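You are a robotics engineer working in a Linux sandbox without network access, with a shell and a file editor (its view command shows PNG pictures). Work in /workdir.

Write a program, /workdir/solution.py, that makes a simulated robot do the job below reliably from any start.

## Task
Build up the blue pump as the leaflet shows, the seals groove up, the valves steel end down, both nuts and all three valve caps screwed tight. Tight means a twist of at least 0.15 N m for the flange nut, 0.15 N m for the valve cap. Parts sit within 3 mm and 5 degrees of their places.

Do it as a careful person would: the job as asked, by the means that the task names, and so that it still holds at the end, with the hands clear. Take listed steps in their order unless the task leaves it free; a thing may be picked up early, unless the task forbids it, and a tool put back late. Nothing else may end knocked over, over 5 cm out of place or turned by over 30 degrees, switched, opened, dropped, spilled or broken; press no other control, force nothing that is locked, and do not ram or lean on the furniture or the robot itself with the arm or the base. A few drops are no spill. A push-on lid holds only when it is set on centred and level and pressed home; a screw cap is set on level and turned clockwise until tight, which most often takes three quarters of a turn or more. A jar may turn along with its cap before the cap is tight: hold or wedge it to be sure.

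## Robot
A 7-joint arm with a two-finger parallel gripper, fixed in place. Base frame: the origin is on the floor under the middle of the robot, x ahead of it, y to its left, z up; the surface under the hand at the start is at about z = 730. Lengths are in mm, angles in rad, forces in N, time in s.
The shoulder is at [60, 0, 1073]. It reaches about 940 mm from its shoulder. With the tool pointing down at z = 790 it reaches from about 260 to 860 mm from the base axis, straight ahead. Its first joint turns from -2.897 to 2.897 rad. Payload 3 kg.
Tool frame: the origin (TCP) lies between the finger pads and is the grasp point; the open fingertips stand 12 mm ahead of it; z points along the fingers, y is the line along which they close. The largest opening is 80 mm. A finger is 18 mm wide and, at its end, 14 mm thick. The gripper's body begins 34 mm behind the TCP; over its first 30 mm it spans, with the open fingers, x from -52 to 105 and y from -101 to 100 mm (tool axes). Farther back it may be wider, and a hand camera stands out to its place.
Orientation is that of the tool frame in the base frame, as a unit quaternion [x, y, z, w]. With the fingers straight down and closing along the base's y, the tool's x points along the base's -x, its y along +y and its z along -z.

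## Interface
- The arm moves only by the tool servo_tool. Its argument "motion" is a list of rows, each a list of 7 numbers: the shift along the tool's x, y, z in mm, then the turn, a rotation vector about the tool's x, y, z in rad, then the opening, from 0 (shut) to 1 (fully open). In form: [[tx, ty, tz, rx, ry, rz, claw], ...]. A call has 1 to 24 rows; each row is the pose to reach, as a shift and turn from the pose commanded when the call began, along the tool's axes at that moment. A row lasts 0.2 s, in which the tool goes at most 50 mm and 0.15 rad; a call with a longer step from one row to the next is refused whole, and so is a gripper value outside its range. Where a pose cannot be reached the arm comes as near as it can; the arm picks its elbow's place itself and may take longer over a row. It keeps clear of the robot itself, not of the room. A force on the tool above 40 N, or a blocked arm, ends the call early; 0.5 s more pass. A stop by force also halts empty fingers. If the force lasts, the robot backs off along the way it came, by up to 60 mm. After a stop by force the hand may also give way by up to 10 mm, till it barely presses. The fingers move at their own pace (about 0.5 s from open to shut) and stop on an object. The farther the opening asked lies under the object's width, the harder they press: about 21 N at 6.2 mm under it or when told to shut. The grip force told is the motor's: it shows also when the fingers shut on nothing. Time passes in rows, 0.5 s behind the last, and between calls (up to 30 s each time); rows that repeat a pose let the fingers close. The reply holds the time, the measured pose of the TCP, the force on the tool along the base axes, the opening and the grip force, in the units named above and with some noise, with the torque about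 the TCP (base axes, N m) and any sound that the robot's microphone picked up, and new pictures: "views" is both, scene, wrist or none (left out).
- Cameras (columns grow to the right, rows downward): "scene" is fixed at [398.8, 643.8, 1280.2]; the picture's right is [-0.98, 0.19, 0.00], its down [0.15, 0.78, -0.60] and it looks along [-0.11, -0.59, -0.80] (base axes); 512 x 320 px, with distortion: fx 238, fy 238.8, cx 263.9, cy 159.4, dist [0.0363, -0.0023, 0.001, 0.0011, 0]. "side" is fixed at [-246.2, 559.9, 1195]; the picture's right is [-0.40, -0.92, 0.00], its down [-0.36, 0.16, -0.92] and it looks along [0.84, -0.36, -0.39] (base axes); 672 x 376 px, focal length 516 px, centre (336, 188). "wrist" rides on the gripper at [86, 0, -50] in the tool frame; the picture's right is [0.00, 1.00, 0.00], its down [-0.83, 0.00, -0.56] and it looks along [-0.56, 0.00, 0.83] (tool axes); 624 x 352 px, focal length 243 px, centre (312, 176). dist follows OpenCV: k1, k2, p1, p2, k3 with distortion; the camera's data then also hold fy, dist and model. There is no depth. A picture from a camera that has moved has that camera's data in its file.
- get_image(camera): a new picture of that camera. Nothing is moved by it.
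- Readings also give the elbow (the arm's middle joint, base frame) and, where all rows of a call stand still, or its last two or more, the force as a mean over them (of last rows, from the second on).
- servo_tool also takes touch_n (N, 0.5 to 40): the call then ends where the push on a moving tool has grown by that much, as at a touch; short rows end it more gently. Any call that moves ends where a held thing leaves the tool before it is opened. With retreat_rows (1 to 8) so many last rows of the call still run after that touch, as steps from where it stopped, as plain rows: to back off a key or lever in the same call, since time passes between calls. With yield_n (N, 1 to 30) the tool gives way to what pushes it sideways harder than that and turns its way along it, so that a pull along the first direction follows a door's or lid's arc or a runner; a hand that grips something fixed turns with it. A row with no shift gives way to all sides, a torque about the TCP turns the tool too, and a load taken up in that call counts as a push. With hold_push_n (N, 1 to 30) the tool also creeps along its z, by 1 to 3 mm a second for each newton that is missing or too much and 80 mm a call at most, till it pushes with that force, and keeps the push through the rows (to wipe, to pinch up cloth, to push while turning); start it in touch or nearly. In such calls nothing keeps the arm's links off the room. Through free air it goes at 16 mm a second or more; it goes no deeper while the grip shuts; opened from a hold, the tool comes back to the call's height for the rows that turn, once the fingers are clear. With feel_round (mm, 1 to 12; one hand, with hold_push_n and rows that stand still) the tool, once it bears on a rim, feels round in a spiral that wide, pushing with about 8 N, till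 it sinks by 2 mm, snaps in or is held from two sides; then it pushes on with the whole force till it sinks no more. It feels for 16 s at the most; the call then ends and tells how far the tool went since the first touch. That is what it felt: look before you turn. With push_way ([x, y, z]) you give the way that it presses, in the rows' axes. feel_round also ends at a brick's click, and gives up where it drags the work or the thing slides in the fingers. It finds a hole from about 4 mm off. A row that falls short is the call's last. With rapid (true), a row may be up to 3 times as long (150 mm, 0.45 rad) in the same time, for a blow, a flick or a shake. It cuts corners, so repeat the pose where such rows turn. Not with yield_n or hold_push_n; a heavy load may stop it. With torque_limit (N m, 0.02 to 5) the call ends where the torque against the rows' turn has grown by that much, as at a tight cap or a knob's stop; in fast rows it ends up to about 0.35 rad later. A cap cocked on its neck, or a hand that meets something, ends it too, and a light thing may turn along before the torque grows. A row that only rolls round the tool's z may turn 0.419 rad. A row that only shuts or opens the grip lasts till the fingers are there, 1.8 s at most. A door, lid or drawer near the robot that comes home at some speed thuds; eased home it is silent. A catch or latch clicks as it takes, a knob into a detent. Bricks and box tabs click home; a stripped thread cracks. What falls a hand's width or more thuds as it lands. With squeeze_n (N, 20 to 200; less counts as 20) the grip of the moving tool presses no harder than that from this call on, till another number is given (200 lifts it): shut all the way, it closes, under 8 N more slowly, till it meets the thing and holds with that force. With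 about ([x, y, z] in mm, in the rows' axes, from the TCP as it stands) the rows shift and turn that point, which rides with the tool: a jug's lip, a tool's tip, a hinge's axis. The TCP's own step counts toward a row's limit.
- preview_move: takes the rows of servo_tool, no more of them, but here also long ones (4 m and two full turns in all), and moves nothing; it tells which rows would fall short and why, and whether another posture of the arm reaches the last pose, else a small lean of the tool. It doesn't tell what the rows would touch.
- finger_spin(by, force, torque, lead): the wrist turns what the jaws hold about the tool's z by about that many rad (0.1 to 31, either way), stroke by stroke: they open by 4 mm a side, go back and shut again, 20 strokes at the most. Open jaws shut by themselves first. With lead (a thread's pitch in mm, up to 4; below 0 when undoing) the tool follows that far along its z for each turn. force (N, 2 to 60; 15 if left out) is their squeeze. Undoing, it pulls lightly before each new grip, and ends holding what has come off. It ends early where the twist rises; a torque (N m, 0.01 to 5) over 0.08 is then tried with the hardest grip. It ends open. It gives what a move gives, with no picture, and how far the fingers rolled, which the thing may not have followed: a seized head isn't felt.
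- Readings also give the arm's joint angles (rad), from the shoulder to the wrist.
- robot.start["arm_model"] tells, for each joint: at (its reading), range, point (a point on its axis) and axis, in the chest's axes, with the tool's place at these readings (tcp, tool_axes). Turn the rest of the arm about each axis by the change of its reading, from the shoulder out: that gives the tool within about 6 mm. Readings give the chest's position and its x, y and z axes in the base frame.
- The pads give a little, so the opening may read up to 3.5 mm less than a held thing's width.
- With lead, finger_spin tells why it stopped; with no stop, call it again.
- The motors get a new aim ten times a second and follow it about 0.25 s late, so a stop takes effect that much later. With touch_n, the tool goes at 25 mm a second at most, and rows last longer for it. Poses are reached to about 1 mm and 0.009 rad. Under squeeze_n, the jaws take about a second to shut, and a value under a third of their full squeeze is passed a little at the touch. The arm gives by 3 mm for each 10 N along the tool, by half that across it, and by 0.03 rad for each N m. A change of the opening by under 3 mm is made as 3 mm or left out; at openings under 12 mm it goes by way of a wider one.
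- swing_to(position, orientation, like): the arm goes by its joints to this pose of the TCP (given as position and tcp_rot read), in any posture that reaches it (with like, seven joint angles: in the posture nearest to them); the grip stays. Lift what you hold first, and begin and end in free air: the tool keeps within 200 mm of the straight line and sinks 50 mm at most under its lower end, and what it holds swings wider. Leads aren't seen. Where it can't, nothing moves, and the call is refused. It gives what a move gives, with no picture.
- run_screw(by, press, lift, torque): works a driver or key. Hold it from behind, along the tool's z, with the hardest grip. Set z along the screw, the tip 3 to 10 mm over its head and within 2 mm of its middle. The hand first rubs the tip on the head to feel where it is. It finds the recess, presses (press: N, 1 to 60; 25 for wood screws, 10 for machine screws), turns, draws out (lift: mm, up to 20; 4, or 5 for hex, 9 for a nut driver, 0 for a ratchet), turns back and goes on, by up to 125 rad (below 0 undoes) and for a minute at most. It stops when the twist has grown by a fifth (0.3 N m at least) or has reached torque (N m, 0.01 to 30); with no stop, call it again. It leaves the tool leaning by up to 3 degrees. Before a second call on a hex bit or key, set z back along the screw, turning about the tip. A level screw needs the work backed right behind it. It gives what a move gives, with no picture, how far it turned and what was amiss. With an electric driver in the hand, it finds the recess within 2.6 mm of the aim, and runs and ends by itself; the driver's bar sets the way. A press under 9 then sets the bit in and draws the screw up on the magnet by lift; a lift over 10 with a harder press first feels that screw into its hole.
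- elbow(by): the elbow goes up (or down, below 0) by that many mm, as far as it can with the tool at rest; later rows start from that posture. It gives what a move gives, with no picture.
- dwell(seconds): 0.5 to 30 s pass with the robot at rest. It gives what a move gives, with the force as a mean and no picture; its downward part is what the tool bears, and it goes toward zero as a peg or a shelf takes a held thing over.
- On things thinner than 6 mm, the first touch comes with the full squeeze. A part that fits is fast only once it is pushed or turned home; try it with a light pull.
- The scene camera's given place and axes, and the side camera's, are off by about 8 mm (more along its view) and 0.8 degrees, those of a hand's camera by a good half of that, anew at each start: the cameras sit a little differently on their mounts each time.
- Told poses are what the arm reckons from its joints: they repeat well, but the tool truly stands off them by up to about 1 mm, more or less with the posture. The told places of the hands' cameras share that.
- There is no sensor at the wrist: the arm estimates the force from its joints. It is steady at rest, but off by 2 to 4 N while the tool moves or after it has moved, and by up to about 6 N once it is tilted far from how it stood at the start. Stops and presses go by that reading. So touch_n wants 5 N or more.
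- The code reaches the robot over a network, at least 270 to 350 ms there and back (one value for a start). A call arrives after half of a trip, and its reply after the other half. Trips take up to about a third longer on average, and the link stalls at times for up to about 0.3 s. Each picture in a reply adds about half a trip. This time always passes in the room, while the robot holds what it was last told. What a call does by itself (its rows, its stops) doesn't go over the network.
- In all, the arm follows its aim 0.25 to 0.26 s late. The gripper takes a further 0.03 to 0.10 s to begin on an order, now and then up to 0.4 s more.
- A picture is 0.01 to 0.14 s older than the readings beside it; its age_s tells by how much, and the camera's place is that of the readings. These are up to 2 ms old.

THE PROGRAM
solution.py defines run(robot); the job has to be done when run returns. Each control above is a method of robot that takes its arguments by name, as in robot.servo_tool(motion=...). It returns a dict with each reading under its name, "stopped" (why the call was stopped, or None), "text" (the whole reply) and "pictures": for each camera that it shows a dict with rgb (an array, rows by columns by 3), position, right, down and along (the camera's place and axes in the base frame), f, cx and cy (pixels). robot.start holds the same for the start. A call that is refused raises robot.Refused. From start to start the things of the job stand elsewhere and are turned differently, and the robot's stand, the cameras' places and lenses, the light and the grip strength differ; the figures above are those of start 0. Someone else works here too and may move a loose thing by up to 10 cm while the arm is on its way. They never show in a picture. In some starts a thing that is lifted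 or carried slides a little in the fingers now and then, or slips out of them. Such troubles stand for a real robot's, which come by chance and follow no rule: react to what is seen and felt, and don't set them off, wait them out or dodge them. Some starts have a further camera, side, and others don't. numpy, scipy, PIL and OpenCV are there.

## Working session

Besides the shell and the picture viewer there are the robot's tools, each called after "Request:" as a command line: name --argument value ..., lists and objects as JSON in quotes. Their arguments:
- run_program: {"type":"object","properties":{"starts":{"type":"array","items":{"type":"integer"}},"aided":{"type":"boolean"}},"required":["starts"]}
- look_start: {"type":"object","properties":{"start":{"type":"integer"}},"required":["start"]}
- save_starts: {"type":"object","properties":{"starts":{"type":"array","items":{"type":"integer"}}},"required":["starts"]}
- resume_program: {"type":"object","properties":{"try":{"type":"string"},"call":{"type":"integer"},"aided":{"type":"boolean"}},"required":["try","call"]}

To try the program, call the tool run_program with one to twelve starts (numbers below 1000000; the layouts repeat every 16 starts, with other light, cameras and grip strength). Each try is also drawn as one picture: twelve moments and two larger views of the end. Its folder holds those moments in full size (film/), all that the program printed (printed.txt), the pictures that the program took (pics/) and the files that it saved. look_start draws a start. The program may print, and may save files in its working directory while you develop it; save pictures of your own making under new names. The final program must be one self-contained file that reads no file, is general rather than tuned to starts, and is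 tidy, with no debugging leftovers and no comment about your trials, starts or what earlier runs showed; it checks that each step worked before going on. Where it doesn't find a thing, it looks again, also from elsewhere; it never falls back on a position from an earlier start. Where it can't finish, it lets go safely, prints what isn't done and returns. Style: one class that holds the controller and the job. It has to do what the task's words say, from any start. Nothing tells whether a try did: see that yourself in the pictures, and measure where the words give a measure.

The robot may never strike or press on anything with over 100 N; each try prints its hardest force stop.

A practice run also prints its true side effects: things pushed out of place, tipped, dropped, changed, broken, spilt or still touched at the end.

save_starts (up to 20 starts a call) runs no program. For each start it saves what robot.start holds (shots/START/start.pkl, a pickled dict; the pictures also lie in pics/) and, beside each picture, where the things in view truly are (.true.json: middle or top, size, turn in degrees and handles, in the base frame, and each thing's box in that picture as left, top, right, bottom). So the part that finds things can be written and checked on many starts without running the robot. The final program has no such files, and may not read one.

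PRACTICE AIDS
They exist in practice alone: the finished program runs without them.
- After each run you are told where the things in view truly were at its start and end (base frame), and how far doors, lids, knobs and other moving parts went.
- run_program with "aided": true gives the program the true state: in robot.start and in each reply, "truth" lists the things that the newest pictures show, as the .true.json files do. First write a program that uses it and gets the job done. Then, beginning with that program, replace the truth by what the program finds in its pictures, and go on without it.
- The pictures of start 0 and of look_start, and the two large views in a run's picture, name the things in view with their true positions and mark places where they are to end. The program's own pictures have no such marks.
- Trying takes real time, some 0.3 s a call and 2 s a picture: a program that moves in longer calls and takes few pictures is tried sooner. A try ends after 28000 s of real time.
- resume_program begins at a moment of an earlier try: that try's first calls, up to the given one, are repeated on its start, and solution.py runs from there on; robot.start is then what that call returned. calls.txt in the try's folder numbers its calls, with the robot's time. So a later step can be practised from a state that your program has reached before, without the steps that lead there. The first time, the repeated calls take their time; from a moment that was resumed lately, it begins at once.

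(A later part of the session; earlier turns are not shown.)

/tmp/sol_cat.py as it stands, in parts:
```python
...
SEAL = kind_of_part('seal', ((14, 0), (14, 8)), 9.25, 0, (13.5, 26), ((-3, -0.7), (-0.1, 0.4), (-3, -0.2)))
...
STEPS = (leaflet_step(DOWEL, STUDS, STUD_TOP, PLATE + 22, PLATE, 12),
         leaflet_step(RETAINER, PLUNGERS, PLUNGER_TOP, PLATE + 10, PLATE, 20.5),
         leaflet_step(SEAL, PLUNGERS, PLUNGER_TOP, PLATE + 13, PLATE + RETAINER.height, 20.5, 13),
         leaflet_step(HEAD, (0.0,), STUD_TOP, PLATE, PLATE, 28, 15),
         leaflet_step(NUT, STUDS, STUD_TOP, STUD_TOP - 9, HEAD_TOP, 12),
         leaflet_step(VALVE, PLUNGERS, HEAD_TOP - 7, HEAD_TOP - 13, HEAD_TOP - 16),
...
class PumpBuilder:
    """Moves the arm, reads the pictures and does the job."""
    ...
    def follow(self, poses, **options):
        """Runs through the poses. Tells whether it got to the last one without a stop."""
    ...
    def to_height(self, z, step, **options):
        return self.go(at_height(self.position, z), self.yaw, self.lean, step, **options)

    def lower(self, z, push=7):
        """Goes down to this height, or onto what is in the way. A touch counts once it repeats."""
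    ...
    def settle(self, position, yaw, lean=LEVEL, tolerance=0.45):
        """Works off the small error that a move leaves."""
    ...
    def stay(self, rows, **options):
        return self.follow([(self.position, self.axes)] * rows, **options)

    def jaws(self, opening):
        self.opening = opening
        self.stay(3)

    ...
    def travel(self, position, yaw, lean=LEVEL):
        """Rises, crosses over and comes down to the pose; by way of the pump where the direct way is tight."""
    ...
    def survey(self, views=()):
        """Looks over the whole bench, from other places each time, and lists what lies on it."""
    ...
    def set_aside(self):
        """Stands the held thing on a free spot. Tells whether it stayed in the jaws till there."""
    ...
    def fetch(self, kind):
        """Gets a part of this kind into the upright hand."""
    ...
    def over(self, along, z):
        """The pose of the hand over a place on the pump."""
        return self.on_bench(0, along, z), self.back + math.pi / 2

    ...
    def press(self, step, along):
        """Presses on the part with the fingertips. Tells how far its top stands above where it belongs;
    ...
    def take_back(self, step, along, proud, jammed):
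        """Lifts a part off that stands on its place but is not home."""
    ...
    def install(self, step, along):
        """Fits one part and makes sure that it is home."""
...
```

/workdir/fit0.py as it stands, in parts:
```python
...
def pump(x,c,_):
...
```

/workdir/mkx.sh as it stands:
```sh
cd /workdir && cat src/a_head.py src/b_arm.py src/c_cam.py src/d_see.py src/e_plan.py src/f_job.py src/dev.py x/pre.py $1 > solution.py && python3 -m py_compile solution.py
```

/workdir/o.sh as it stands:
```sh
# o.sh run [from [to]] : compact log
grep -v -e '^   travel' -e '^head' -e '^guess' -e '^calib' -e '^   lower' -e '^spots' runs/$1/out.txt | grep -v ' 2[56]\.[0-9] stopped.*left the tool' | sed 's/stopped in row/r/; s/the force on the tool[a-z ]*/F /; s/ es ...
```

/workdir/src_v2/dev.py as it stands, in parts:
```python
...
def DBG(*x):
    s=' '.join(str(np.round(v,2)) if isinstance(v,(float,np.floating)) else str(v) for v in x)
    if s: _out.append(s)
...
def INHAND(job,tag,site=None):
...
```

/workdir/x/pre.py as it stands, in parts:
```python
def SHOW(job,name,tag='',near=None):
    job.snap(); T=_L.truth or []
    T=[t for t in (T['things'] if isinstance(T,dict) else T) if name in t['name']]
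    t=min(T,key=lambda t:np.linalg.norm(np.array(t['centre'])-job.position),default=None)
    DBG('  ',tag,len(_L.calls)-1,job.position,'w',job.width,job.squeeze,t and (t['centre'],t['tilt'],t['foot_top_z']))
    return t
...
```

Request:
run_program --starts '[28,29,7,14]' --aided true

```text
start 28: the program ran to its end; ended at 665 s after 419 calls; force stops 0; side effects: none; picture: runs/044_start28/film.png
truly, at the start (base frame, mm): alloy pump head middle [360.0, 151.0, 755.0], turned -65.0 degrees; hollow dowel middle [294.0, 522.0, 736.0], turned 141.0 degrees; hollow dowel middle [215.0, 401.0, 736.0], turned -180.0 degrees; seal retainer middle [329.0, 342.0, 735.0], turned 34.0 degrees; cup seal middle [282.0, 312.0, 734.0], turned -100.0 degrees; cage valve middle [486.0, 72.0, 742.0], turned -56.0 degrees; seal retainer middle [268.0, 422.0, 735.0], turned 169.0 degrees; cup seal middle [366.0, 551.0, 734.0], turned 82.0 degrees; cage valve middle [529.0, 142.0, 742.0], turned -6.0 degrees; seal retainer middle [423.0, 233.0, 735.0], turned 141.0 degrees; cup seal middle [513.0, 381.0, 734.0], turned 53.0 degrees; cage valve middle [662.0, 300.0, 742.0], turned -29.0 degrees; flange nut middle [589.0, 372.0, 737.0], turned 178.0 degrees; flange nut middle [763.0, 170.0, 737.0], turned 101.0 degrees; valve cap middle [609.0, -4.0, 739.0], turned -133.0 degrees; valve cap middle [591.0, 55.0, 739.0], turned -32.0 degrees
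truly, at the end (base frame, mm): alloy pump head middle [360.0, 151.0, 755.0], turned -65.0 degrees; hollow dowel middle [294.0, 522.0, 736.0], turned 141.0 degrees; hollow dowel middle [215.0, 401.0, 736.0], turned -180.0 degrees; seal retainer middle [329.0, 342.0, 735.0], turned 34.0 degrees; cup seal middle [260.0, 290.0, 734.0], turned -74.0 degrees; cage valve middle [486.0, 72.0, 742.0], turned -56.0 degrees; seal retainer middle [435.0, 336.0, 799.0], turned 135.0 degrees; cup seal middle [328.0, 432.0, 734.0], turned 43.0 degrees; cage valve middle [529.0, 142.0, 742.0], turned -6.0 degrees; seal retainer middle [423.0, 233.0, 735.0], turned 141.0 degrees; cup seal middle [513.0, 381.0, 734.0], turned 53.0 degrees; cage valve middle [662.0, 300.0, 742.0], turned -29.0 degrees; flange nut middle [589.0, 372.0, 737.0], turned 178.0 degrees; flange nut middle [763.0, 170.0, 737.0], turned 101.0 degrees; valve cap middle [609.0, -4.0, 739.0], turned -133.0 degrees; valve cap middle [591.0, 55.0, 739.0], turned -32.0 degrees

start 29: the program ran to its end; ended at 252 s after 167 calls; force stops 0; side effects: none; picture: runs/044_start29/film.png
truly, at the start (base frame, mm): alloy pump head middle [326.0, 271.0, 755.0], turned -42.0 degrees; hollow dowel middle [544.0, 312.0, 736.0], turned 15.0 degrees; hollow dowel middle [318.0, 363.0, 736.0], turned -180.0 degrees; seal retainer middle [157.0, 407.0, 735.0], turned -63.0 degrees; cup seal middle [54.0, 439.0, 734.0], turned -47.0 degrees; cage valve middle [502.0, 150.0, 742.0], turned -15.0 degrees; seal retainer middle [319.0, 675.0, 735.0], turned 178.0 degrees; cup seal middle [288.0, 623.0, 734.0], turned 138.0 degrees; cage valve middle [490.0, 223.0, 742.0], turned -20.0 degrees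; seal retainer middle [258.0, 471.0, 735.0], turned 151.0 degrees; cup seal middle [412.0, 578.0, 734.0], turned 106.0 degrees; cage valve middle [551.0, 233.0, 742.0], turned -4.0 degrees; flange nut middle [538.0, 99.0, 737.0], turned 40.0 degrees; flange nut middle [598.0, 369.0, 737.0], turned -28.0 degrees; valve cap middle [347.0, 149.0, 739.0], turned -122.0 degrees; valve cap middle [587.0, 199.0, 739.0], turned 43.0 degrees
truly, at the end (base frame, mm): alloy pump head middle [326.0, 271.0, 755.0], turned -42.0 degrees; hollow dowel middle [544.0, 312.0, 736.0], turned 15.0 degrees; hollow dowel middle [318.0, 363.0, 736.0], turned -180.0 degrees; seal retainer middle [364.0, 407.0, 799.0], turned -48.0 degrees; cup seal middle [375.0, 416.0, 818.0], turned -46.0 degrees; cage valve middle [502.0, 150.0, 742.0], turned -15.0 degrees; seal retainer middle [319.0, 675.0, 735.0], turned 178.0 degrees; cup seal middle [288.0, 623.0, 734.0], turned 138.0 degrees; cage valve middle [490.0, 223.0, 742.0], turned -20.0 degrees; seal retainer middle [258.0, 471.0, 735.0], turned 151.0 degrees; cup seal middle [412.0, 578.0, 734.0], turned 106.0 degrees; cage valve middle [551.0, 233.0, 742.0], turned -4.0 degrees; flange nut middle [538.0, 99.0, 737.0], turned 40.0 degrees; flange nut middle [598.0, 369.0, 737.0], turned -28.0 degrees; valve cap middle [347.0, 149.0, 739.0], turned -122.0 degrees; valve cap middle [587.0, 199.0, 739.0], turned 43.0 degrees

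start 7: the program ran to its end; ended at 264 s after 171 calls; force stops 0; side effects: none; picture: runs/044_start7/film.png
truly, at the start (base frame, mm): alloy pump head middle [366.0, -81.0, 755.0], turned -101.0 degrees; hollow dowel middle [657.0, -182.0, 736.0], turned -29.0 degrees; hollow dowel middle [479.0, 179.0, 736.0], turned 80.0 degrees; seal retainer middle [368.0, 172.0, 735.0], turned -3.0 degrees; cup seal middle [429.0, 161.0, 734.0], turned -139.0 degrees; cage valve middle [339.0, -262.0, 742.0], turned 15.0 degrees; seal retainer middle [312.0, 165.0, 735.0], turned 145.0 degrees; cup seal middle [594.0, -133.0, 734.0], turned -108.0 degrees; cage valve middle [490.0, -262.0, 742.0], turned 50.0 degrees; seal retainer middle [505.0, 103.0, 735.0], turned 130.0 degrees; cup seal middle [597.0, 229.0, 734.0], turned 106.0 degrees; cage valve middle [579.0, -84.0, 742.0], turned 38.0 degrees; flange nut middle [539.0, -340.0, 737.0], turned 16.0 degrees; flange nut middle [651.0, -126.0, 737.0], turned -61.0 degrees; valve cap middle [284.0, -113.0, 739.0], turned -77.0 degrees; valve cap middle [391.0, -308.0, 739.0], turned -57.0 degrees
truly, at the end (base frame, mm): alloy pump head middle [366.0, -81.0, 755.0], turned -101.0 degrees; hollow dowel middle [657.0, -182.0, 736.0], turned -29.0 degrees; hollow dowel middle [479.0, 179.0, 736.0], turned 80.0 degrees; seal retainer middle [368.0, 172.0, 735.0], turned -3.0 degrees; cup seal middle [429.0, 161.0, 734.0], turned -139.0 degrees; cage valve middle [339.0, -262.0, 742.0], turned 15.0 degrees; seal retainer middle [495.0, -20.0, 799.0], turned -165.0 degrees; cup seal middle [594.0, -133.0, 734.0], turned -108.0 degrees; cage valve middle [490.0, -262.0, 742.0], turned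 50.0 degrees; seal retainer middle [505.0, 103.0, 735.0], turned 130.0 degrees; cup seal middle [325.0, 54.0, 734.0], turned 122.0 degrees; cage valve middle [579.0, -84.0, 742.0], turned 38.0 degrees; flange nut middle [539.0, -340.0, 737.0], turned 16.0 degrees; flange nut middle [651.0, -126.0, 737.0], turned -61.0 degrees; valve cap middle [284.0, -113.0, 739.0], turned -77.0 degrees; valve cap middle [391.0, -308.0, 739.0], turned -57.0 degrees

start 14: the program ran to its end; ended at 598 s after 400 calls; force stops 0; side effects: none; picture: runs/044_start14/film.png
truly, at the start (base frame, mm): alloy pump head middle [445.0, 205.0, 755.0], turned -45.0 degrees; hollow dowel middle [603.0, 374.0, 736.0], turned 62.0 degrees; hollow dowel middle [334.0, 477.0, 736.0], turned -135.0 degrees; seal retainer middle [361.0, 381.0, 735.0], turned -48.0 degrees; cup seal middle [248.0, 301.0, 734.0], turned 125.0 degrees; cage valve middle [638.0, 18.0, 742.0], turned -45.0 degrees; seal retainer middle [348.0, 216.0, 735.0], turned -31.0 degrees; cup seal middle [476.0, 459.0, 734.0], turned 159.0 degrees; cage valve middle [702.0, 145.0, 742.0], turned 29.0 degrees; seal retainer middle [224.0, 388.0, 735.0], turned -3.0 degrees; cup seal middle [651.0, 345.0, 734.0], turned -39.0 degrees; cage valve middle [677.0, 217.0, 742.0], turned -44.0 degrees; flange nut middle [776.0, 186.0, 737.0], turned -93.0 degrees; flange nut middle [869.0, 238.0, 737.0], turned 32.0 degrees; valve cap middle [425.0, 118.0, 739.0], turned 58.0 degrees; valve cap middle [643.0, 189.0, 739.0], turned 108.0 degrees
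truly, at the end (base frame, mm): alloy pump head middle [445.0, 205.0, 755.0], turned -45.0 degrees; hollow dowel middle [603.0, 374.0, 736.0], turned 62.0 degrees; hollow dowel middle [334.0, 477.0, 736.0], turned -135.0 degrees; seal retainer middle [361.0, 381.0, 735.0], turned -48.0 degrees; cup seal middle [504.0, 338.0, 821.0], turned 123.0 degrees; cage valve middle [638.0, 18.0, 742.0], turned -45.0 degrees; seal retainer middle [348.0, 216.0, 735.0], turned -31.0 degrees; cup seal middle [476.0, 459.0, 734.0], turned 159.0 degrees; cage valve middle [702.0, 145.0, 742.0], turned 29.0 degrees; seal retainer middle [506.0, 335.0, 799.0], turned 22.0 degrees; cup seal middle [651.0, 345.0, 734.0], turned -39.0 degrees; flange nut middle [776.0, 186.0, 737.0], turned -93.0 degrees; flange nut middle [869.0, 238.0, 737.0], turned 32.0 degrees; valve cap middle [425.0, 118.0, 739.0], turned 58.0 degrees; valve cap middle [643.0, 189.0, 739.0], turned 108.0 degrees; valve cap middle [669.0, 393.0, 739.0], turned -139.0 degrees
```

```bash
cd /workdir; for r in 28 29 7 14; do echo == $r; sh o.sh 044_start$r | grep -e TRIAL -e wiggled -e released -e press -e '!! [0-9]' -e 'inhand aside' | head -50; done
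```

```text
== 28
TRIAL 0 0 before -1.41 inhand hover #106 w 25.5 f 1.6 tool [ 0.07 -0.01 10.7 ] tilt 1 yaw 112.0
 wiggled 115 [435.6 334.2 830.4] w 28.2 0.4 ([436, 334, 821], 27, [810, 833])
 released 123 [435.1 335.5 849. ] w 39.3 0.0 ([436, 334, 821], 29, [810, 831])
 press 14.8
 pressed 130 [434.3 335.1 847.8] w 20.2 0.0 ([436, 334, 821], 25, [811, 830])
 inhand aside #144 w 27.9 f 6.7 tool [ 2.13 -0.26 11. ] tilt 25 yaw 71.0
TRIAL -1.5 0 before -0.95 inhand hover #169 w 25.7 f 2.2 tool [-0.91 -0.06 9.3 ] tilt 1 yaw 113.0
 wiggled 175 [434.7 335.8 830.2] w 25.3 1.4 ([434, 337, 824], 4, [819, 829])
 released 180 [434.7 335.9 848.9] w 38.8 0.0 ([434, 336, 820], 12, [812, 828])
 press -1.0
 pressed 189 [434.4 335. 831.3] w 20.7 0.0 ([435, 336, 808], 0, [804, 812])
 inhand aside #199 w 27.7 f 7.0 tool [0.05 0.58 9.1 ] tilt 0 yaw 66.0
TRIAL 1.5 0 before -0.05 inhand hover #222 w 27.0 f 0.5 tool [-0.38 0.44 8.2 ] tilt 1 yaw 101.0
 wiggled 228 [435.1 335.1 830.6] w 27.5 1.9 ([435, 335, 820], 8, [814, 827])
 released 233 [435.8 334.4 850. ] w 38.8 0.0 ([435, 336, 808], 0, [804, 812])
 inhand aside #246 w 27.5 f 4.3 tool [-2.61 0.39 9.88] tilt 0 yaw 43.0
TRIAL -2.2 0 before -0.56 inhand hover #267 w 26.9 f 1.3 tool [-0.58 0.01 8.9 ] tilt 1 yaw -36.0
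 wiggled 276 [433.6 336.5 831. ] w 27.4 1.6 ([435, 336, 821], 5, [816, 826])
 released 283 [434.5 335.3 850.5] w 38.6 0.1 ([435, 336, 808], 0, [804, 812])
 inhand aside #298 w 27.5 f 4.0 tool [-0.06 -0.46 8.9 ] tilt 0 yaw -65.0
TRIAL 2.2 0 before -0.03 inhand hover #322 w 26.9 f 0.4 tool [ 0.41 -0.08 8.5 ] tilt 1 yaw -30.0
 wiggled 329 [436. 334.1 830.4] w 26.9 0.2 ([437, 334, 823], 20, [813, 833])
 released 335 [435.1 335.2 848.8] w 39.3 0.1 ([437, 334, 821], 31, [809, 833])
 press 15.3
 pressed 342 [434.6 335.4 848.6] w 20.2 0.0 ([436, 335, 821], 27, [810, 832])
 inhand aside #356 w 27.4 f 6.7 tool [ 1.57 -0.2 10.89] tilt 27 yaw -65.0
TRIAL 0 1.2 before 0.33 inhand hover #383 w 25.7 f 2.2 tool [ 0.71 -0.33 10.1 ] tilt 0 yaw -33.0
 wiggled 392 [433.6 336.2 831.2] w 25.3 1.3 ([434, 336, 824], 1, [820, 829])
 released 400 [435.1 335.2 850.4] w 39.1 0.1 ([435, 336, 808], 0, [804, 812])
 inhand aside #415 w 27.7 f 7.6 tool [-1.09 -0.52 8.6 ] tilt 0 yaw -74.0
== 29
TRIAL 0 0 before -0.58 inhand hover #98 w 25.4 f 2.4 tool [-2.25 0.64 9.2 ] tilt 0 yaw -49.0
 wiggled 107 [364.9 405.7 830.2] w 28.1 0.1 ([364, 407, 808], 0, [804, 812])
 released 111 [365.6 405.5 849.1] w 39.2 0.1 ([364, 407, 808], 0, [804, 812])
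 inhand aside #123 w 27.3 f 9.1 tool [-0.82 0.31 9.6 ] tilt 0 yaw -63.0
TRIAL -1.5 0 before 0.05 inhand hover #145 w 25.4 f 1.4 tool [-1.22 -0.2 9.5 ] tilt 0 yaw -53.0
 wiggled 152 [363.9 407.7 831.3] w 27.8 0.7 ([365, 408, 821], 27, [809, 833])
 released 159 [365.7 405.4 848.6] w 38.9 0.0 ([374, 415, 818], 90, [802, 834])
 press 14.2
 pressed 167 [364.8 405.9 846.1] w 20.8 0.0 ([375, 416, 818], 90, [802, 833])
== 7
TRIAL 0 0 before -0.69 inhand hover #108 w 26.9 f 0.9 tool [-0.31 0.41 6.3 ] tilt 3 yaw 115.0
 wiggled 117 [495. -21.4 830.4] w 26.9 1.2 ([495, -20, 823], 6, [817, 829])
 released 122 [495.2 -20.4 849.4] w 38.6 0.0 ([495, -20, 808], 0, [804, 812])
 inhand aside #137 w 27.4 f 7.8 tool [-0.83 0.38 9.7 ] tilt 0 yaw 122.0
TRIAL 1.5 0 before 0.12 inhand hover #160 w 28.3 f 0.1 tool [112.16 -98.36 127.3 ] tilt 0 yaw -108.0
 wiggled 165 [495.3 -21.3 831. ] w 28.3 0.0 ([594, -133, 734], 0, [730, 738])
 released 171 [495.2 -20. 850.4] w 39.1 0.0 ([594, -133, 734], 0, [730, 738])
== 14
TRIAL 0 0 before -1.66 inhand hover #98 w 27.0 f 1.3 tool [-1.12 -0.13 9.5 ] tilt 0 yaw 156.0
 wiggled 107 [508.2 334.3 830.1] w 26.9 0.6 ([509, 333, 823], 29, [810, 835])
 released 115 [506.2 335.7 848.7] w 38.7 0.0 ([507, 334, 821], 33, [807, 834])
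 press 15.4
 pressed 122 [506.1 335.4 848.7] w 20.7 0.1 ([507, 334, 821], 31, [807, 834])
 inhand aside #133 w 27.6 f 4.5 tool [ 1.01 0.49 10.9 ] tilt 32 yaw 145.0
TRIAL -1.5 0 before -1.77 inhand hover #159 w 25.5 f 1.6 tool [-1.85 0.59 9.5 ] tilt 0 yaw 157.0
 wiggled 168 [507.1 335.1 831.7] w 25.4 1.9 ([505, 336, 824], 2, [819, 829])
 released 174 [506.5 335.4 849.4] w 38.7 0.1 ([506, 336, 808], 0, [804, 812])
 inhand aside #184 w 27.6 f 4.1 tool [-1.06 0.61 10.1 ] tilt 0 yaw 140.0
TRIAL 1.5 0 before -0.19 inhand hover #206 w 26.9 f 0.6 tool [-0.82 0.44 9.6 ] tilt 0 yaw 159.0
 wiggled 215 [507.6 334.3 830.3] w 27.8 2.5 ([506, 336, 821], 10, [815, 828])
 released 224 [506.2 335.5 849.8] w 38.7 0.1 ([505, 336, 808], 0, [804, 812])
 inhand aside #235 w 27.6 f 4.5 tool [-0.94 0.2 9.4 ] tilt 0 yaw 123.0
TRIAL -2.2 0 before -0.59 inhand hover #257 w 27.0 f 0.4 tool [-0.91 -0.05 8.5 ] tilt 2 yaw 143.0
 wiggled 266 [505.3 336.6 829.5] w 27.4 1.3 ([505, 336, 821], 15, [813, 829])
 released 275 [506.3 335.2 848.9] w 38.7 0.0 ([506, 336, 808], 0, [804, 812])
 inhand aside #287 w 27.6 f 3.9 tool [-1.08 0.48 9.9 ] tilt 0 yaw 121.0
TRIAL 2.2 0 before -0.52 inhand hover #311 w 26.9 f 0.8 tool [-0.91 0.79 8.1 ] tilt 1 yaw 141.0
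 wiggled 320 [507.9 333.8 830.2] w 27.1 0.8 ([506, 335, 822], 20, [812, 831])
 released 328 [506.4 335. 848.4] w 38.7 0.0 ([506, 335, 821], 14, [813, 828])
 press -0.8
 pressed 335 [506.1 335.7 832.4] w 20.7 0.0 ([506, 336, 808], 0, [804, 812])
 inhand aside #349 w 27.7 f 4.7 tool [-0.95 0.9 8.6 ] tilt 0 yaw 109.0
TRIAL 0 1.2 before -0.75 inhand hover #371 w 27.1 f 0.7 tool [-1.16 0.32 10.1 ] tilt 0 yaw 129.0
 wiggled 380 [506. 333.8 830.9] w 27.0 0.5 ([502, 338, 824], 18, [815, 833])
 released 390 [507.8 335.8 850.2] w 39.3 0.0 ([503, 338, 821], 35, [808, 834])
 press 16.2
 pressed 400 [506.2 334.5 849. ] w 20.3 0.0 ([504, 338, 821], 32, [809, 833])
```

```bash
cd /workdir && cat > x/seal4.py <<'E'
def DEV(job):
    step=STEPS[2]; sites=[50.0,0.0,-50.0]; along=sites.pop()
    job.install(STEPS[1],along)
    seed=int(job.pump[0])
    def shut_on(kind):
        if job.position[2]>780 or kind is not SEAL: return PumpBuilder.shut_on(job,kind)
        if job.how==1: return PumpBuilder.shut_on(job,kind)
        for o in (27.3,27.1,26.8):
            job.opening=o; job.stay(4)
            if job.width<27.65: return True
            job.jaws(33)
    job.shut_on=shut_on; job.holds=lambda kind: True
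    pick=job.pick
    def pick2(thing,grip):
        ok=pick(thing,grip)
        if ok: job.res=(thing.place-np.array(_L.calls[-4][2]['position']))@job.axes[:,0]
        return ok
    job.pick=pick2
    for k in range(9):
        job.how=1+(k+seed)%3; d=(1.0,-1.0)[k%2]
        job.fetch(SEAL)
        h=job.held.height
        job.travel(*job.over(along, step.rim+h+25))
        s=f'TRIAL {job.how} {d} res {job.res:.2f} '+INHAND(job,'hover')
        site,yaw=job.over(along,step.rim+h+1.2)
        job.to_height(site[2]+1,5)
        job.settle(site+(d-job.res)*job.axes[:,0],yaw,tolerance=0.3)
        p0,ax=job.position,job.axes
        if job.how<3: job.to_height(p0[2]-5,6)
        else: job.follow([(p0+ax@[1.5*math.sin(j*math.pi/3),0,0.28*j],ax) for j in range(1,19)])
        s+=f' off {((job.position-site)@ax)[:2]}'
        job.lower(step.release+h)
        job.jaws(39); job.held=None
        job.to_height(step.rim+h+14,6)
        t=SHOW(job,'cup seal','released'); s+=f" => {t['tilt']}"
        if t['foot_top_z'][1]>813.5:
            job.press(step,along)
            t=SHOW(job,'cup seal','pressed'); s+=f" => {t['tilt']}"
        DBG(s)
        if t['foot_top_z'][1]>836 or t['tilt']>45 or math.dist(t['centre'][:2],job.position[:2])>5:
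            if not sites: return
            along=sites.pop(); job.survey(); job.install(STEPS[1],along); continue
        job.take_back(step,along,t['foot_top_z'][1]-812 if t['tilt']<5 else 14,False)
        job.set_aside()
E
sh mkx.sh x/seal4.py
```

```text
(no output)
```

Request:
run_program --starts '[28,29,7,14,2,10]' --aided true

```text
start 28: the program ran to its end; ended at 956 s after 620 calls; force stops 0; side effects: none; picture: runs/045_start28/film.png
truly, at the start (base frame, mm): alloy pump head middle [360.0, 151.0, 755.0], turned -65.0 degrees; hollow dowel middle [294.0, 522.0, 736.0], turned 141.0 degrees; hollow dowel middle [215.0, 401.0, 736.0], turned -180.0 degrees; seal retainer middle [329.0, 342.0, 735.0], turned 34.0 degrees; cup seal middle [282.0, 312.0, 734.0], turned -100.0 degrees; cage valve middle [486.0, 72.0, 742.0], turned -56.0 degrees; seal retainer middle [268.0, 422.0, 735.0], turned 169.0 degrees; cup seal middle [366.0, 551.0, 734.0], turned 82.0 degrees; cage valve middle [529.0, 142.0, 742.0], turned -6.0 degrees; seal retainer middle [423.0, 233.0, 735.0], turned 141.0 degrees; cup seal middle [513.0, 381.0, 734.0], turned 53.0 degrees; cage valve middle [662.0, 300.0, 742.0], turned -29.0 degrees; flange nut middle [589.0, 372.0, 737.0], turned 178.0 degrees; flange nut middle [763.0, 170.0, 737.0], turned 101.0 degrees; valve cap middle [609.0, -4.0, 739.0], turned -133.0 degrees; valve cap middle [591.0, 55.0, 739.0], turned -32.0 degrees
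truly, at the end (base frame, mm): alloy pump head middle [360.0, 151.0, 755.0], turned -65.0 degrees; hollow dowel middle [294.0, 522.0, 736.0], turned 141.0 degrees; hollow dowel middle [215.0, 401.0, 736.0], turned -180.0 degrees; seal retainer middle [470.0, 301.0, 799.0], turned 124.0 degrees; cup seal middle [282.0, 312.0, 734.0], turned -100.0 degrees; cage valve middle [486.0, 72.0, 742.0], turned -56.0 degrees; seal retainer middle [506.0, 265.0, 799.0], turned 138.0 degrees; cup seal middle [511.0, 270.0, 818.0], turned 155.0 degrees; cage valve middle [529.0, 142.0, 742.0], turned -6.0 degrees; seal retainer middle [423.0, 233.0, 735.0], turned 141.0 degrees; cup seal middle [513.0, 381.0, 734.0], turned 53.0 degrees; cage valve middle [662.0, 300.0, 742.0], turned -29.0 degrees; flange nut middle [589.0, 372.0, 737.0], turned 178.0 degrees; flange nut middle [763.0, 170.0, 737.0], turned 101.0 degrees; valve cap middle [609.0, -4.0, 739.0], turned -133.0 degrees; valve cap middle [591.0, 55.0, 739.0], turned -32.0 degrees

start 29: the program ran to its end; ended at 861 s after 563 calls; force stops 0; side effects: none; picture: runs/045_start29/film.png
truly, at the start (base frame, mm): alloy pump head middle [326.0, 271.0, 755.0], turned -42.0 degrees; hollow dowel middle [544.0, 312.0, 736.0], turned 15.0 degrees; hollow dowel middle [318.0, 363.0, 736.0], turned -180.0 degrees; seal retainer middle [157.0, 407.0, 735.0], turned -63.0 degrees; cup seal middle [54.0, 439.0, 734.0], turned -47.0 degrees; cage valve middle [502.0, 150.0, 742.0], turned -15.0 degrees; seal retainer middle [319.0, 675.0, 735.0], turned 178.0 degrees; cup seal middle [288.0, 623.0, 734.0], turned 138.0 degrees; cage valve middle [490.0, 223.0, 742.0], turned -20.0 degrees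; seal retainer middle [258.0, 471.0, 735.0], turned 151.0 degrees; cup seal middle [412.0, 578.0, 734.0], turned 106.0 degrees; cage valve middle [551.0, 233.0, 742.0], turned -4.0 degrees; flange nut middle [538.0, 99.0, 737.0], turned 40.0 degrees; flange nut middle [598.0, 369.0, 737.0], turned -28.0 degrees; valve cap middle [347.0, 149.0, 739.0], turned -122.0 degrees; valve cap middle [587.0, 199.0, 739.0], turned 43.0 degrees
truly, at the end (base frame, mm): alloy pump head middle [326.0, 271.0, 755.0], turned -42.0 degrees; hollow dowel middle [544.0, 312.0, 736.0], turned 15.0 degrees; hollow dowel middle [318.0, 363.0, 736.0], turned -180.0 degrees; seal retainer middle [435.0, 336.0, 799.0], turned -48.0 degrees; cup seal middle [189.0, 379.0, 734.0], turned 19.0 degrees; cage valve middle [502.0, 150.0, 742.0], turned -15.0 degrees; seal retainer middle [319.0, 675.0, 735.0], turned 178.0 degrees; cup seal middle [288.0, 623.0, 734.0], turned 138.0 degrees; cage valve middle [490.0, 223.0, 742.0], turned -20.0 degrees; seal retainer middle [258.0, 471.0, 735.0], turned 151.0 degrees; cup seal middle [412.0, 578.0, 734.0], turned 106.0 degrees; cage valve middle [551.0, 233.0, 742.0], turned -4.0 degrees; flange nut middle [538.0, 99.0, 737.0], turned 40.0 degrees; flange nut middle [598.0, 369.0, 737.0], turned -28.0 degrees; valve cap middle [347.0, 149.0, 739.0], turned -122.0 degrees; valve cap middle [587.0, 199.0, 739.0], turned 43.0 degrees

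start 7: the program ran to its end; ended at 893 s after 558 calls; force stops 1, the hardest at 40 N; side effects: none; picture: runs/045_start7/film.png
truly, at the start (base frame, mm): alloy pump head middle [366.0, -81.0, 755.0], turned -101.0 degrees; hollow dowel middle [657.0, -182.0, 736.0], turned -29.0 degrees; hollow dowel middle [479.0, 179.0, 736.0], turned 80.0 degrees; seal retainer middle [368.0, 172.0, 735.0], turned -3.0 degrees; cup seal middle [429.0, 161.0, 734.0], turned -139.0 degrees; cage valve middle [339.0, -262.0, 742.0], turned 15.0 degrees; seal retainer middle [312.0, 165.0, 735.0], turned 145.0 degrees; cup seal middle [594.0, -133.0, 734.0], turned -108.0 degrees; cage valve middle [490.0, -262.0, 742.0], turned 50.0 degrees; seal retainer middle [505.0, 103.0, 735.0], turned 130.0 degrees; cup seal middle [597.0, 229.0, 734.0], turned 106.0 degrees; cage valve middle [579.0, -84.0, 742.0], turned 38.0 degrees; flange nut middle [539.0, -340.0, 737.0], turned 16.0 degrees; flange nut middle [651.0, -126.0, 737.0], turned -61.0 degrees; valve cap middle [284.0, -113.0, 739.0], turned -77.0 degrees; valve cap middle [391.0, -308.0, 739.0], turned -57.0 degrees
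truly, at the end (base frame, mm): alloy pump head middle [366.0, -81.0, 755.0], turned -101.0 degrees; hollow dowel middle [657.0, -182.0, 736.0], turned -29.0 degrees; hollow dowel middle [479.0, 179.0, 736.0], turned 80.0 degrees; seal retainer middle [368.0, 172.0, 735.0], turned -3.0 degrees; cup seal middle [422.0, 106.0, 734.0], turned -59.0 degrees; cage valve middle [339.0, -262.0, 742.0], turned 15.0 degrees; seal retainer middle [495.0, -120.0, 799.0], turned -167.0 degrees; cup seal middle [594.0, -133.0, 734.0], turned -108.0 degrees; cage valve middle [490.0, -262.0, 742.0], turned 50.0 degrees; seal retainer middle [505.0, 103.0, 735.0], turned 130.0 degrees; cup seal middle [329.0, 45.0, 734.0], turned 122.0 degrees; cage valve middle [579.0, -84.0, 742.0], turned 38.0 degrees; flange nut middle [539.0, -340.0, 737.0], turned 16.0 degrees; flange nut middle [651.0, -126.0, 737.0], turned -61.0 degrees; valve cap middle [284.0, -113.0, 739.0], turned -77.0 degrees; valve cap middle [391.0, -308.0, 739.0], turned -57.0 degrees

start 14: the program ran to its end; ended at 784 s after 529 calls; force stops 0; side effects: none; picture: runs/045_start14/film.png
truly, at the start (base frame, mm): alloy pump head middle [445.0, 205.0, 755.0], turned -45.0 degrees; hollow dowel middle [603.0, 374.0, 736.0], turned 62.0 degrees; hollow dowel middle [334.0, 477.0, 736.0], turned -135.0 degrees; seal retainer middle [361.0, 381.0, 735.0], turned -48.0 degrees; cup seal middle [248.0, 301.0, 734.0], turned 125.0 degrees; cage valve middle [638.0, 18.0, 742.0], turned -45.0 degrees; seal retainer middle [348.0, 216.0, 735.0], turned -31.0 degrees; cup seal middle [476.0, 459.0, 734.0], turned 159.0 degrees; cage valve middle [702.0, 145.0, 742.0], turned 29.0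 degrees; seal retainer middle [224.0, 388.0, 735.0], turned -3.0 degrees; cup seal middle [651.0, 345.0, 734.0], turned -39.0 degrees; cage valve middle [677.0, 217.0, 742.0], turned -44.0 degrees; flange nut middle [776.0, 186.0, 737.0], turned -93.0 degrees; flange nut middle [869.0, 238.0, 737.0], turned 32.0 degrees; valve cap middle [425.0, 118.0, 739.0], turned 58.0 degrees; valve cap middle [643.0, 189.0, 739.0], turned 108.0 degrees
truly, at the end (base frame, mm): alloy pump head middle [445.0, 205.0, 755.0], turned -45.0 degrees; hollow dowel middle [603.0, 374.0, 736.0], turned 62.0 degrees; hollow dowel middle [334.0, 477.0, 736.0], turned -135.0 degrees; seal retainer middle [361.0, 381.0, 735.0], turned -48.0 degrees; cup seal middle [592.0, 113.0, 734.0], turned 140.0 degrees; cage valve middle [638.0, 18.0, 742.0], turned -45.0 degrees; seal retainer middle [348.0, 216.0, 735.0], turned -31.0 degrees; cup seal middle [476.0, 459.0, 734.0], turned 159.0 degrees; cage valve middle [702.0, 145.0, 742.0], turned 29.0 degrees; seal retainer middle [577.0, 265.0, 799.0], turned 21.0 degrees; cup seal middle [651.0, 345.0, 734.0], turned -39.0 degrees; cage valve middle [677.0, 217.0, 742.0], turned -44.0 degrees; flange nut middle [776.0, 186.0, 737.0], turned -93.0 degrees; flange nut middle [869.0, 238.0, 737.0], turned 32.0 degrees; valve cap middle [425.0, 118.0, 739.0], turned 58.0 degrees; valve cap middle [643.0, 189.0, 739.0], turned 108.0 degrees

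start 2: the program ran to its end; ended at 847 s after 541 calls; force stops 0; side effects: none; picture: runs/045_start2/film.png
truly, at the start (base frame, mm): alloy pump head middle [336.0, -422.0, 755.0], turned 62.0 degrees; hollow dowel middle [620.0, -505.0, 736.0], turned 34.0 degrees; hollow dowel middle [441.0, -273.0, 736.0], turned -43.0 degrees; seal retainer middle [444.0, -600.0, 735.0], turned -122.0 degrees; cup seal middle [475.0, -147.0, 734.0], turned 62.0 degrees; cage valve middle [239.0, -390.0, 742.0], turned -163.0 degrees; seal retainer middle [723.0, -527.0, 735.0], turned -122.0 degrees; cup seal middle [559.0, -478.0, 734.0], turned 42.0 degrees; cage valve middle [233.0, -631.0, 742.0], turned -140.0 degrees; seal retainer middle [496.0, -523.0, 735.0], turned 70.0 degrees; cup seal middle [582.0, -412.0, 734.0], turned -46.0 degrees; cage valve middle [326.0, -689.0, 742.0], turned -80.0 degrees; flange nut middle [517.0, -592.0, 737.0], turned -62.0 degrees; flange nut middle [142.0, -692.0, 737.0], turned 78.0 degrees; valve cap middle [305.0, -328.0, 739.0], turned 5.0 degrees; valve cap middle [235.0, -717.0, 739.0], turned 170.0 degrees
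truly, at the end (base frame, mm): alloy pump head middle [336.0, -422.0, 755.0], turned 62.0 degrees; hollow dowel middle [620.0, -505.0, 736.0], turned 34.0 degrees; hollow dowel middle [441.0, -273.0, 736.0], turned -43.0 degrees; seal retainer middle [371.0, -541.0, 799.0], turned 167.0 degrees; cup seal middle [209.0, -466.0, 734.0], turned 36.0 degrees; cage valve middle [239.0, -390.0, 742.0], turned -163.0 degrees; seal retainer middle [723.0, -527.0, 735.0], turned -122.0 degrees; cup seal middle [559.0, -478.0, 734.0], turned 42.0 degrees; cage valve middle [233.0, -631.0, 742.0], turned -140.0 degrees; seal retainer middle [496.0, -523.0, 735.0], turned 70.0 degrees; cup seal middle [582.0, -412.0, 734.0], turned -46.0 degrees; cage valve middle [326.0, -689.0, 742.0], turned -80.0 degrees; flange nut middle [517.0, -592.0, 737.0], turned -62.0 degrees; flange nut middle [142.0, -692.0, 737.0], turned 78.0 degrees; valve cap middle [305.0, -328.0, 739.0], turned 5.0 degrees; valve cap middle [235.0, -717.0, 739.0], turned 170.0 degrees

start 10: the program ran to its end; ended at 946 s after 595 calls; force stops 0; side effects: none; picture: runs/045_start10/film.png
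truly, at the start (base frame, mm): alloy pump head middle [446.0, -134.0, 755.0], turned -95.0 degrees; hollow dowel middle [455.0, 92.0, 736.0], turned 12.0 degrees; hollow dowel middle [373.0, -117.0, 736.0], turned -102.0 degrees; seal retainer middle [374.0, -203.0, 735.0], turned -5.0 degrees; cup seal middle [376.0, -9.0, 734.0], turned 70.0 degrees; cage valve middle [434.0, -311.0, 742.0], turned -93.0 degrees; seal retainer middle [627.0, -257.0, 735.0], turned 148.0 degrees; cup seal middle [665.0, -75.0, 734.0], turned 161.0 degrees; cage valve middle [508.0, -319.0, 742.0], turned -30.0 degrees; seal retainer middle [661.0, -135.0, 735.0], turned -41.0 degrees; cup seal middle [654.0, -19.0, 734.0], turned -177.0 degrees; cage valve middle [650.0, -309.0, 742.0], turned -75.0 degrees; flange nut middle [654.0, -197.0, 737.0], turned -175.0 degrees; flange nut middle [744.0, -459.0, 737.0], turned -17.0 degrees; valve cap middle [354.0, -398.0, 739.0], turned -8.0 degrees; valve cap middle [415.0, -425.0, 739.0], turned -95.0 degrees
truly, at the end (base frame, mm): alloy pump head middle [446.0, -134.0, 755.0], turned -95.0 degrees; hollow dowel middle [455.0, 92.0, 736.0], turned 12.0 degrees; hollow dowel middle [373.0, -117.0, 736.0], turned -102.0 degrees; seal retainer middle [545.0, -220.0, 799.0], turned 84.0 degrees; cup seal middle [376.0, -9.0, 734.0], turned 70.0 degrees; cage valve middle [434.0, -311.0, 742.0], turned -93.0 degrees; seal retainer middle [627.0, -257.0, 735.0], turned 148.0 degrees; cup seal middle [665.0, -75.0, 734.0], turned 161.0 degrees; cage valve middle [508.0, -319.0, 742.0], turned -30.0 degrees; seal retainer middle [545.0, -170.0, 799.0], turned 4.0 degrees; cup seal middle [364.0, -269.0, 734.0], turned 115.0 degrees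; cage valve middle [650.0, -309.0, 742.0], turned -75.0 degrees; flange nut middle [654.0, -197.0, 737.0], turned -175.0 degrees; flange nut middle [744.0, -459.0, 737.0], turned -17.0 degrees; valve cap middle [354.0, -398.0, 739.0], turned -8.0 degrees; valve cap middle [415.0, -425.0, 739.0], turned -95.0 degrees
```

```bash
cd /workdir; for r in 28 29 7 14 2 10; do grep TRIAL runs/045_start$r/out.txt | sed "s/^TRIAL//; s/inhand hover #[0-9]*//; s/yaw [-0-9.]*//; s/\$/ s$r/; s/  */ /g"; done | sort -s -k1,1
```

```text
 1 -1.0 res 0.01 w 26.4 f 0.9 tool [-0.52 -0.18 9.4 ] tilt 0 off [-0.46 0.21] => 11 => 0 s28
 1 1.0 res -0.15 w 26.2 f 1.5 tool [-1.27 -0.36 9.89] tilt 1 off [0.89 0.03] => 17 => 0 s28
 1 -1.0 res 0.30 w 26.2 f 1.3 tool [ 0.36 0.09 10.7 ] tilt 0 off [-1.23 -0.42] => 14 => 0 s28
 1 1.0 res -0.00 w 26.2 f 1.8 tool [-1.06 -0.63 9. ] tilt 1 off [1.37 0.04] => 26 => 23 s29
 1 -1.0 res -0.37 w 26.2 f 1.6 tool [-1.21 -0.19 9.6 ] tilt 1 off [-0.62 -0.28] => 17 => 0 s29
 1 1.0 res -0.03 w 26.2 f 2.0 tool [-1.35 -0.37 8.8 ] tilt 2 off [0.73 0.25] => 18 => 0 s29
 1 1.0 res -0.07 w 25.9 f 1.5 tool [-1.73 -0.11 9.69] tilt 1 off [ 1.03 -0.29] => 14 => 0 s7
 1 -1.0 res -0.17 w 25.9 f 1.9 tool [-1.3 0.48 9.1 ] tilt 1 off [-0.38 -0.05] => 25 => 19 s7
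 1 1.0 res -0.23 w 26.4 f 1.6 tool [-0.21 0.61 10.1 ] tilt 0 off [1.2 0.41] => 19 => 0 s7
 1 -1.0 res -0.29 w 26.2 f 0.9 tool [-1.42 0.69 9.5 ] tilt 0 off [-0.9 -0.1] => 0 s14
 1 1.0 res -0.10 w 26.2 f 0.8 tool [-1.36 0.28 8.21] tilt 2 off [ 0.94 -0.21] => 21 => 17 s14
 1 -1.0 res -0.36 w 26.2 f 1.8 tool [-0.95 0.29 9.7 ] tilt 1 off [-1.16 -0.08] => 21 => 0 s14
 1 1.0 res 0.16 w 26.3 f 1.6 tool [-0.83 -0.13 9.1 ] tilt 0 off [-0.05 -0.36] => 0 s2
 1 -1.0 res -0.30 w 25.9 f 1.6 tool [-0.79 -0.28 9.21] tilt 1 off [-0.81 -0.58] => 24 => 0 s2
 1 1.0 res -0.15 w 25.2 f 2.9 tool [-0.96 -0.26 8. ] tilt 2 off [0.87 0.16] => 0 s2
 1 1.0 res 0.13 w 26.0 f 1.9 tool [-0.47 0.1 9.5 ] tilt 1 off [ 0.19 -0.34] => 0 s10
 1 -1.0 res 0.23 w 26.2 f 1.6 tool [-0.5 0.63 9.3 ] tilt 0 off [-1.81 -0.1 ] => 25 => 0 s10
 1 1.0 res 0.07 w 26.0 f 2.1 tool [-0.17 0.06 7.9 ] tilt 2 off [0.38 0.07] => 5 => 0 s10
 2 1.0 res 0.46 w 25.7 f 1.7 tool [-0.57 -0.1 10.1 ] tilt 1 off [ 1.24 -0.04] => 20 => 0 s28
 2 -1.0 res 0.27 w 25.8 f 2.0 tool [-0.32 0.42 9.2 ] tilt 3 off [-0.56 -0.19] => 20 => 0 s28
 2 1.0 res -0.29 w 25.7 f 2.2 tool [-0.6 0.2 10.2] tilt 0 off [ 1.33 -0.13] => 52 => 61 s28
 2 1.0 res -0.36 w 27.3 f 0.3 tool [-1.34 -0.08 10. ] tilt 0 off [1.87 0.24] => 20 => 0 s29
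 2 -1.0 res -0.11 w 25.7 f 1.9 tool [-1.08 -0.59 9. ] tilt 3 off [-0.59 -0.24] => 20 => 0 s29
 2 1.0 res -0.25 w 27.0 f 1.0 tool [-1.16 0.3 9.71] tilt 0 off [ 1.03 -0.05] => 18 => 0 s29
 2 -1.0 res 0.10 w 27.6 f 0.7 tool [ 0.34 -0.29 9.2 ] tilt 0 off [-1.19 0.15] => 10 => 0 s7
 2 1.0 res -0.36 w 27.6 f 0.4 tool [-0.39 -0.09 8.6 ] tilt 1 off [ 1.13 -0.1 ] => 12 => 0 s7
 2 -1.0 res -0.39 w 27.6 f 0.4 tool [-1.21 -0.01 9.3 ] tilt 1 off [-0.75 0.02] => 22 => 0 s7
 2 1.0 res 0.18 w 27.1 f 1.4 tool [-0.51 0.47 8.3 ] tilt 1 off [ 0.8 -0.22] => 18 => 0 s14
 2 -1.0 res -0.29 w 27.0 f 0.9 tool [-1.45 -0. 10.2 ] tilt 1 off [-0.6 -0.07] => 0 s14
 2 1.0 res 0.09 w 25.6 f 2.5 tool [-0.9 0.48 9.7 ] tilt 1 off [1.07 0.19] => 26 => 27 s14
 2 1.0 res -0.06 w 27.4 f 1.0 tool [-0.06 0.14 9.7 ] tilt 1 off [ 0.74 -0.72] => 0 s2
 2 -1.0 res 0.31 w 27.0 f 0.8 tool [-0.98 -0.55 9.6 ] tilt 1 off [-1.08 0.01] => 14 => 0 s2
 2 1.0 res 0.08 w 27.4 f 0.1 tool [-0.61 -0.18 8.8 ] tilt 0 off [ 0.6 -0.16] => 0 s2
 2 1.0 res -0.27 w 27.2 f 0.5 tool [-1.51 0.53 10.4 ] tilt 0 off [1. 0.17] => 5 => 0 s10
 2 -1.0 res 0.11 w 25.4 f 2.5 tool [-0.23 0.51 8.6 ] tilt 0 off [-1.22 0.09] => 20 => 0 s10
 2 1.0 res 0.04 w 26.8 f 0.0 tool [ 48.26 179.58 127.25] tilt 0 off [ 0.87 -0.11] => 0 s10
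 3 1.0 res 0.04 w 27.5 f 0.8 tool [ 0.06 -0.7 7.89] tilt 4 off [ 1.24 -0.62] => 17 => 0 s28
 3 -1.0 res 0.02 w 25.7 f 1.9 tool [-0.12 -0.37 9.5 ] tilt 0 off [-1.47 0.08] => 12 => 0 s28
 3 1.0 res -0.46 w 25.7 f 2.4 tool [-0.66 -0.44 9.3 ] tilt 1 off [ 1.67 -0.05] => 30 => 30 s28
 3 -1.0 res 0.02 w 25.4 f 1.9 tool [-0.66 -0.32 8.3 ] tilt 2 off [-2.32 0.19] => 23 => 18 s29
 3 1.0 res -0.26 w 27.0 f 1.0 tool [ 0.09 0.32 10.2 ] tilt 1 off [0.85 0.55] => 24 => 19 s29
 3 -1.0 res -0.26 w 27.0 f 0.4 tool [-1.66 -0.36 8.89] tilt 1 off [-0.7 0.39] => 0 s29
 3 1.0 res -0.32 w 27.6 f 0.1 tool [-0.3 0.03 9.5 ] tilt 1 off [ 1.01 -0.18] => 0 s7
 3 -1.0 res -0.34 w 26.6 f 0.8 tool [-1.28 0. 8.1 ] tilt 2 off [-0.78 0.01] => 22 => 18 s7
 3 1.0 res -0.23 w 27.1 f 1.0 tool [1.13 0.5 9.5 ] tilt 0 off [1.32 0.11] => 20 => 0 s7
 3 1.0 res -0.06 w 27.4 f 0.1 tool [-0.78 0.67 8.9 ] tilt 1 off [-0.15 0.26] => 15 => 0 s14
 3 -1.0 res 0.06 w 27.1 f 0.3 tool [-1.82 0.64 10.31] tilt 0 off [-1.91 -0.37] => 10 => 0 s14
 3 1.0 res -0.09 w 27.2 f 1.2 tool [-1.5 0.5 9.2] tilt 0 off [0.29 0.13] => 0 s14
 3 -1.0 res -0.16 w 27.8 f 0.5 tool [-1.11 0.43 10.5 ] tilt 0 off [-1.15 -0.35] => 13 => 0 s2
 3 1.0 res 0.17 w 25.5 f 1.6 tool [-0.78 -0.63 9.5 ] tilt 3 off [ 0.67 -0.49] => 23 => 19 s2
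 3 -1.0 res -0.02 w 27.0 f 0.9 tool [-0.04 -0.16 8.8 ] tilt 0 off [-1.11 0.17] => 12 => 0 s2
 3 -1.0 res -0.60 w 27.0 f 0.8 tool [-1.17 0.71 9.9 ] tilt 0 off [-1.19 -0.31] => 0 s10
 3 1.0 res -0.20 w 25.4 f 1.9 tool [-1.13 -0.44 9.6 ] tilt 1 off [ 0.39 -0.2 ] => 12 => 0 s10
 3 -1.0 res -0.11 w 27.2 f 0.4 tool [-0.57 0.2 9.4 ] tilt 1 off [-1.4 -0.32] => 0 s10
```

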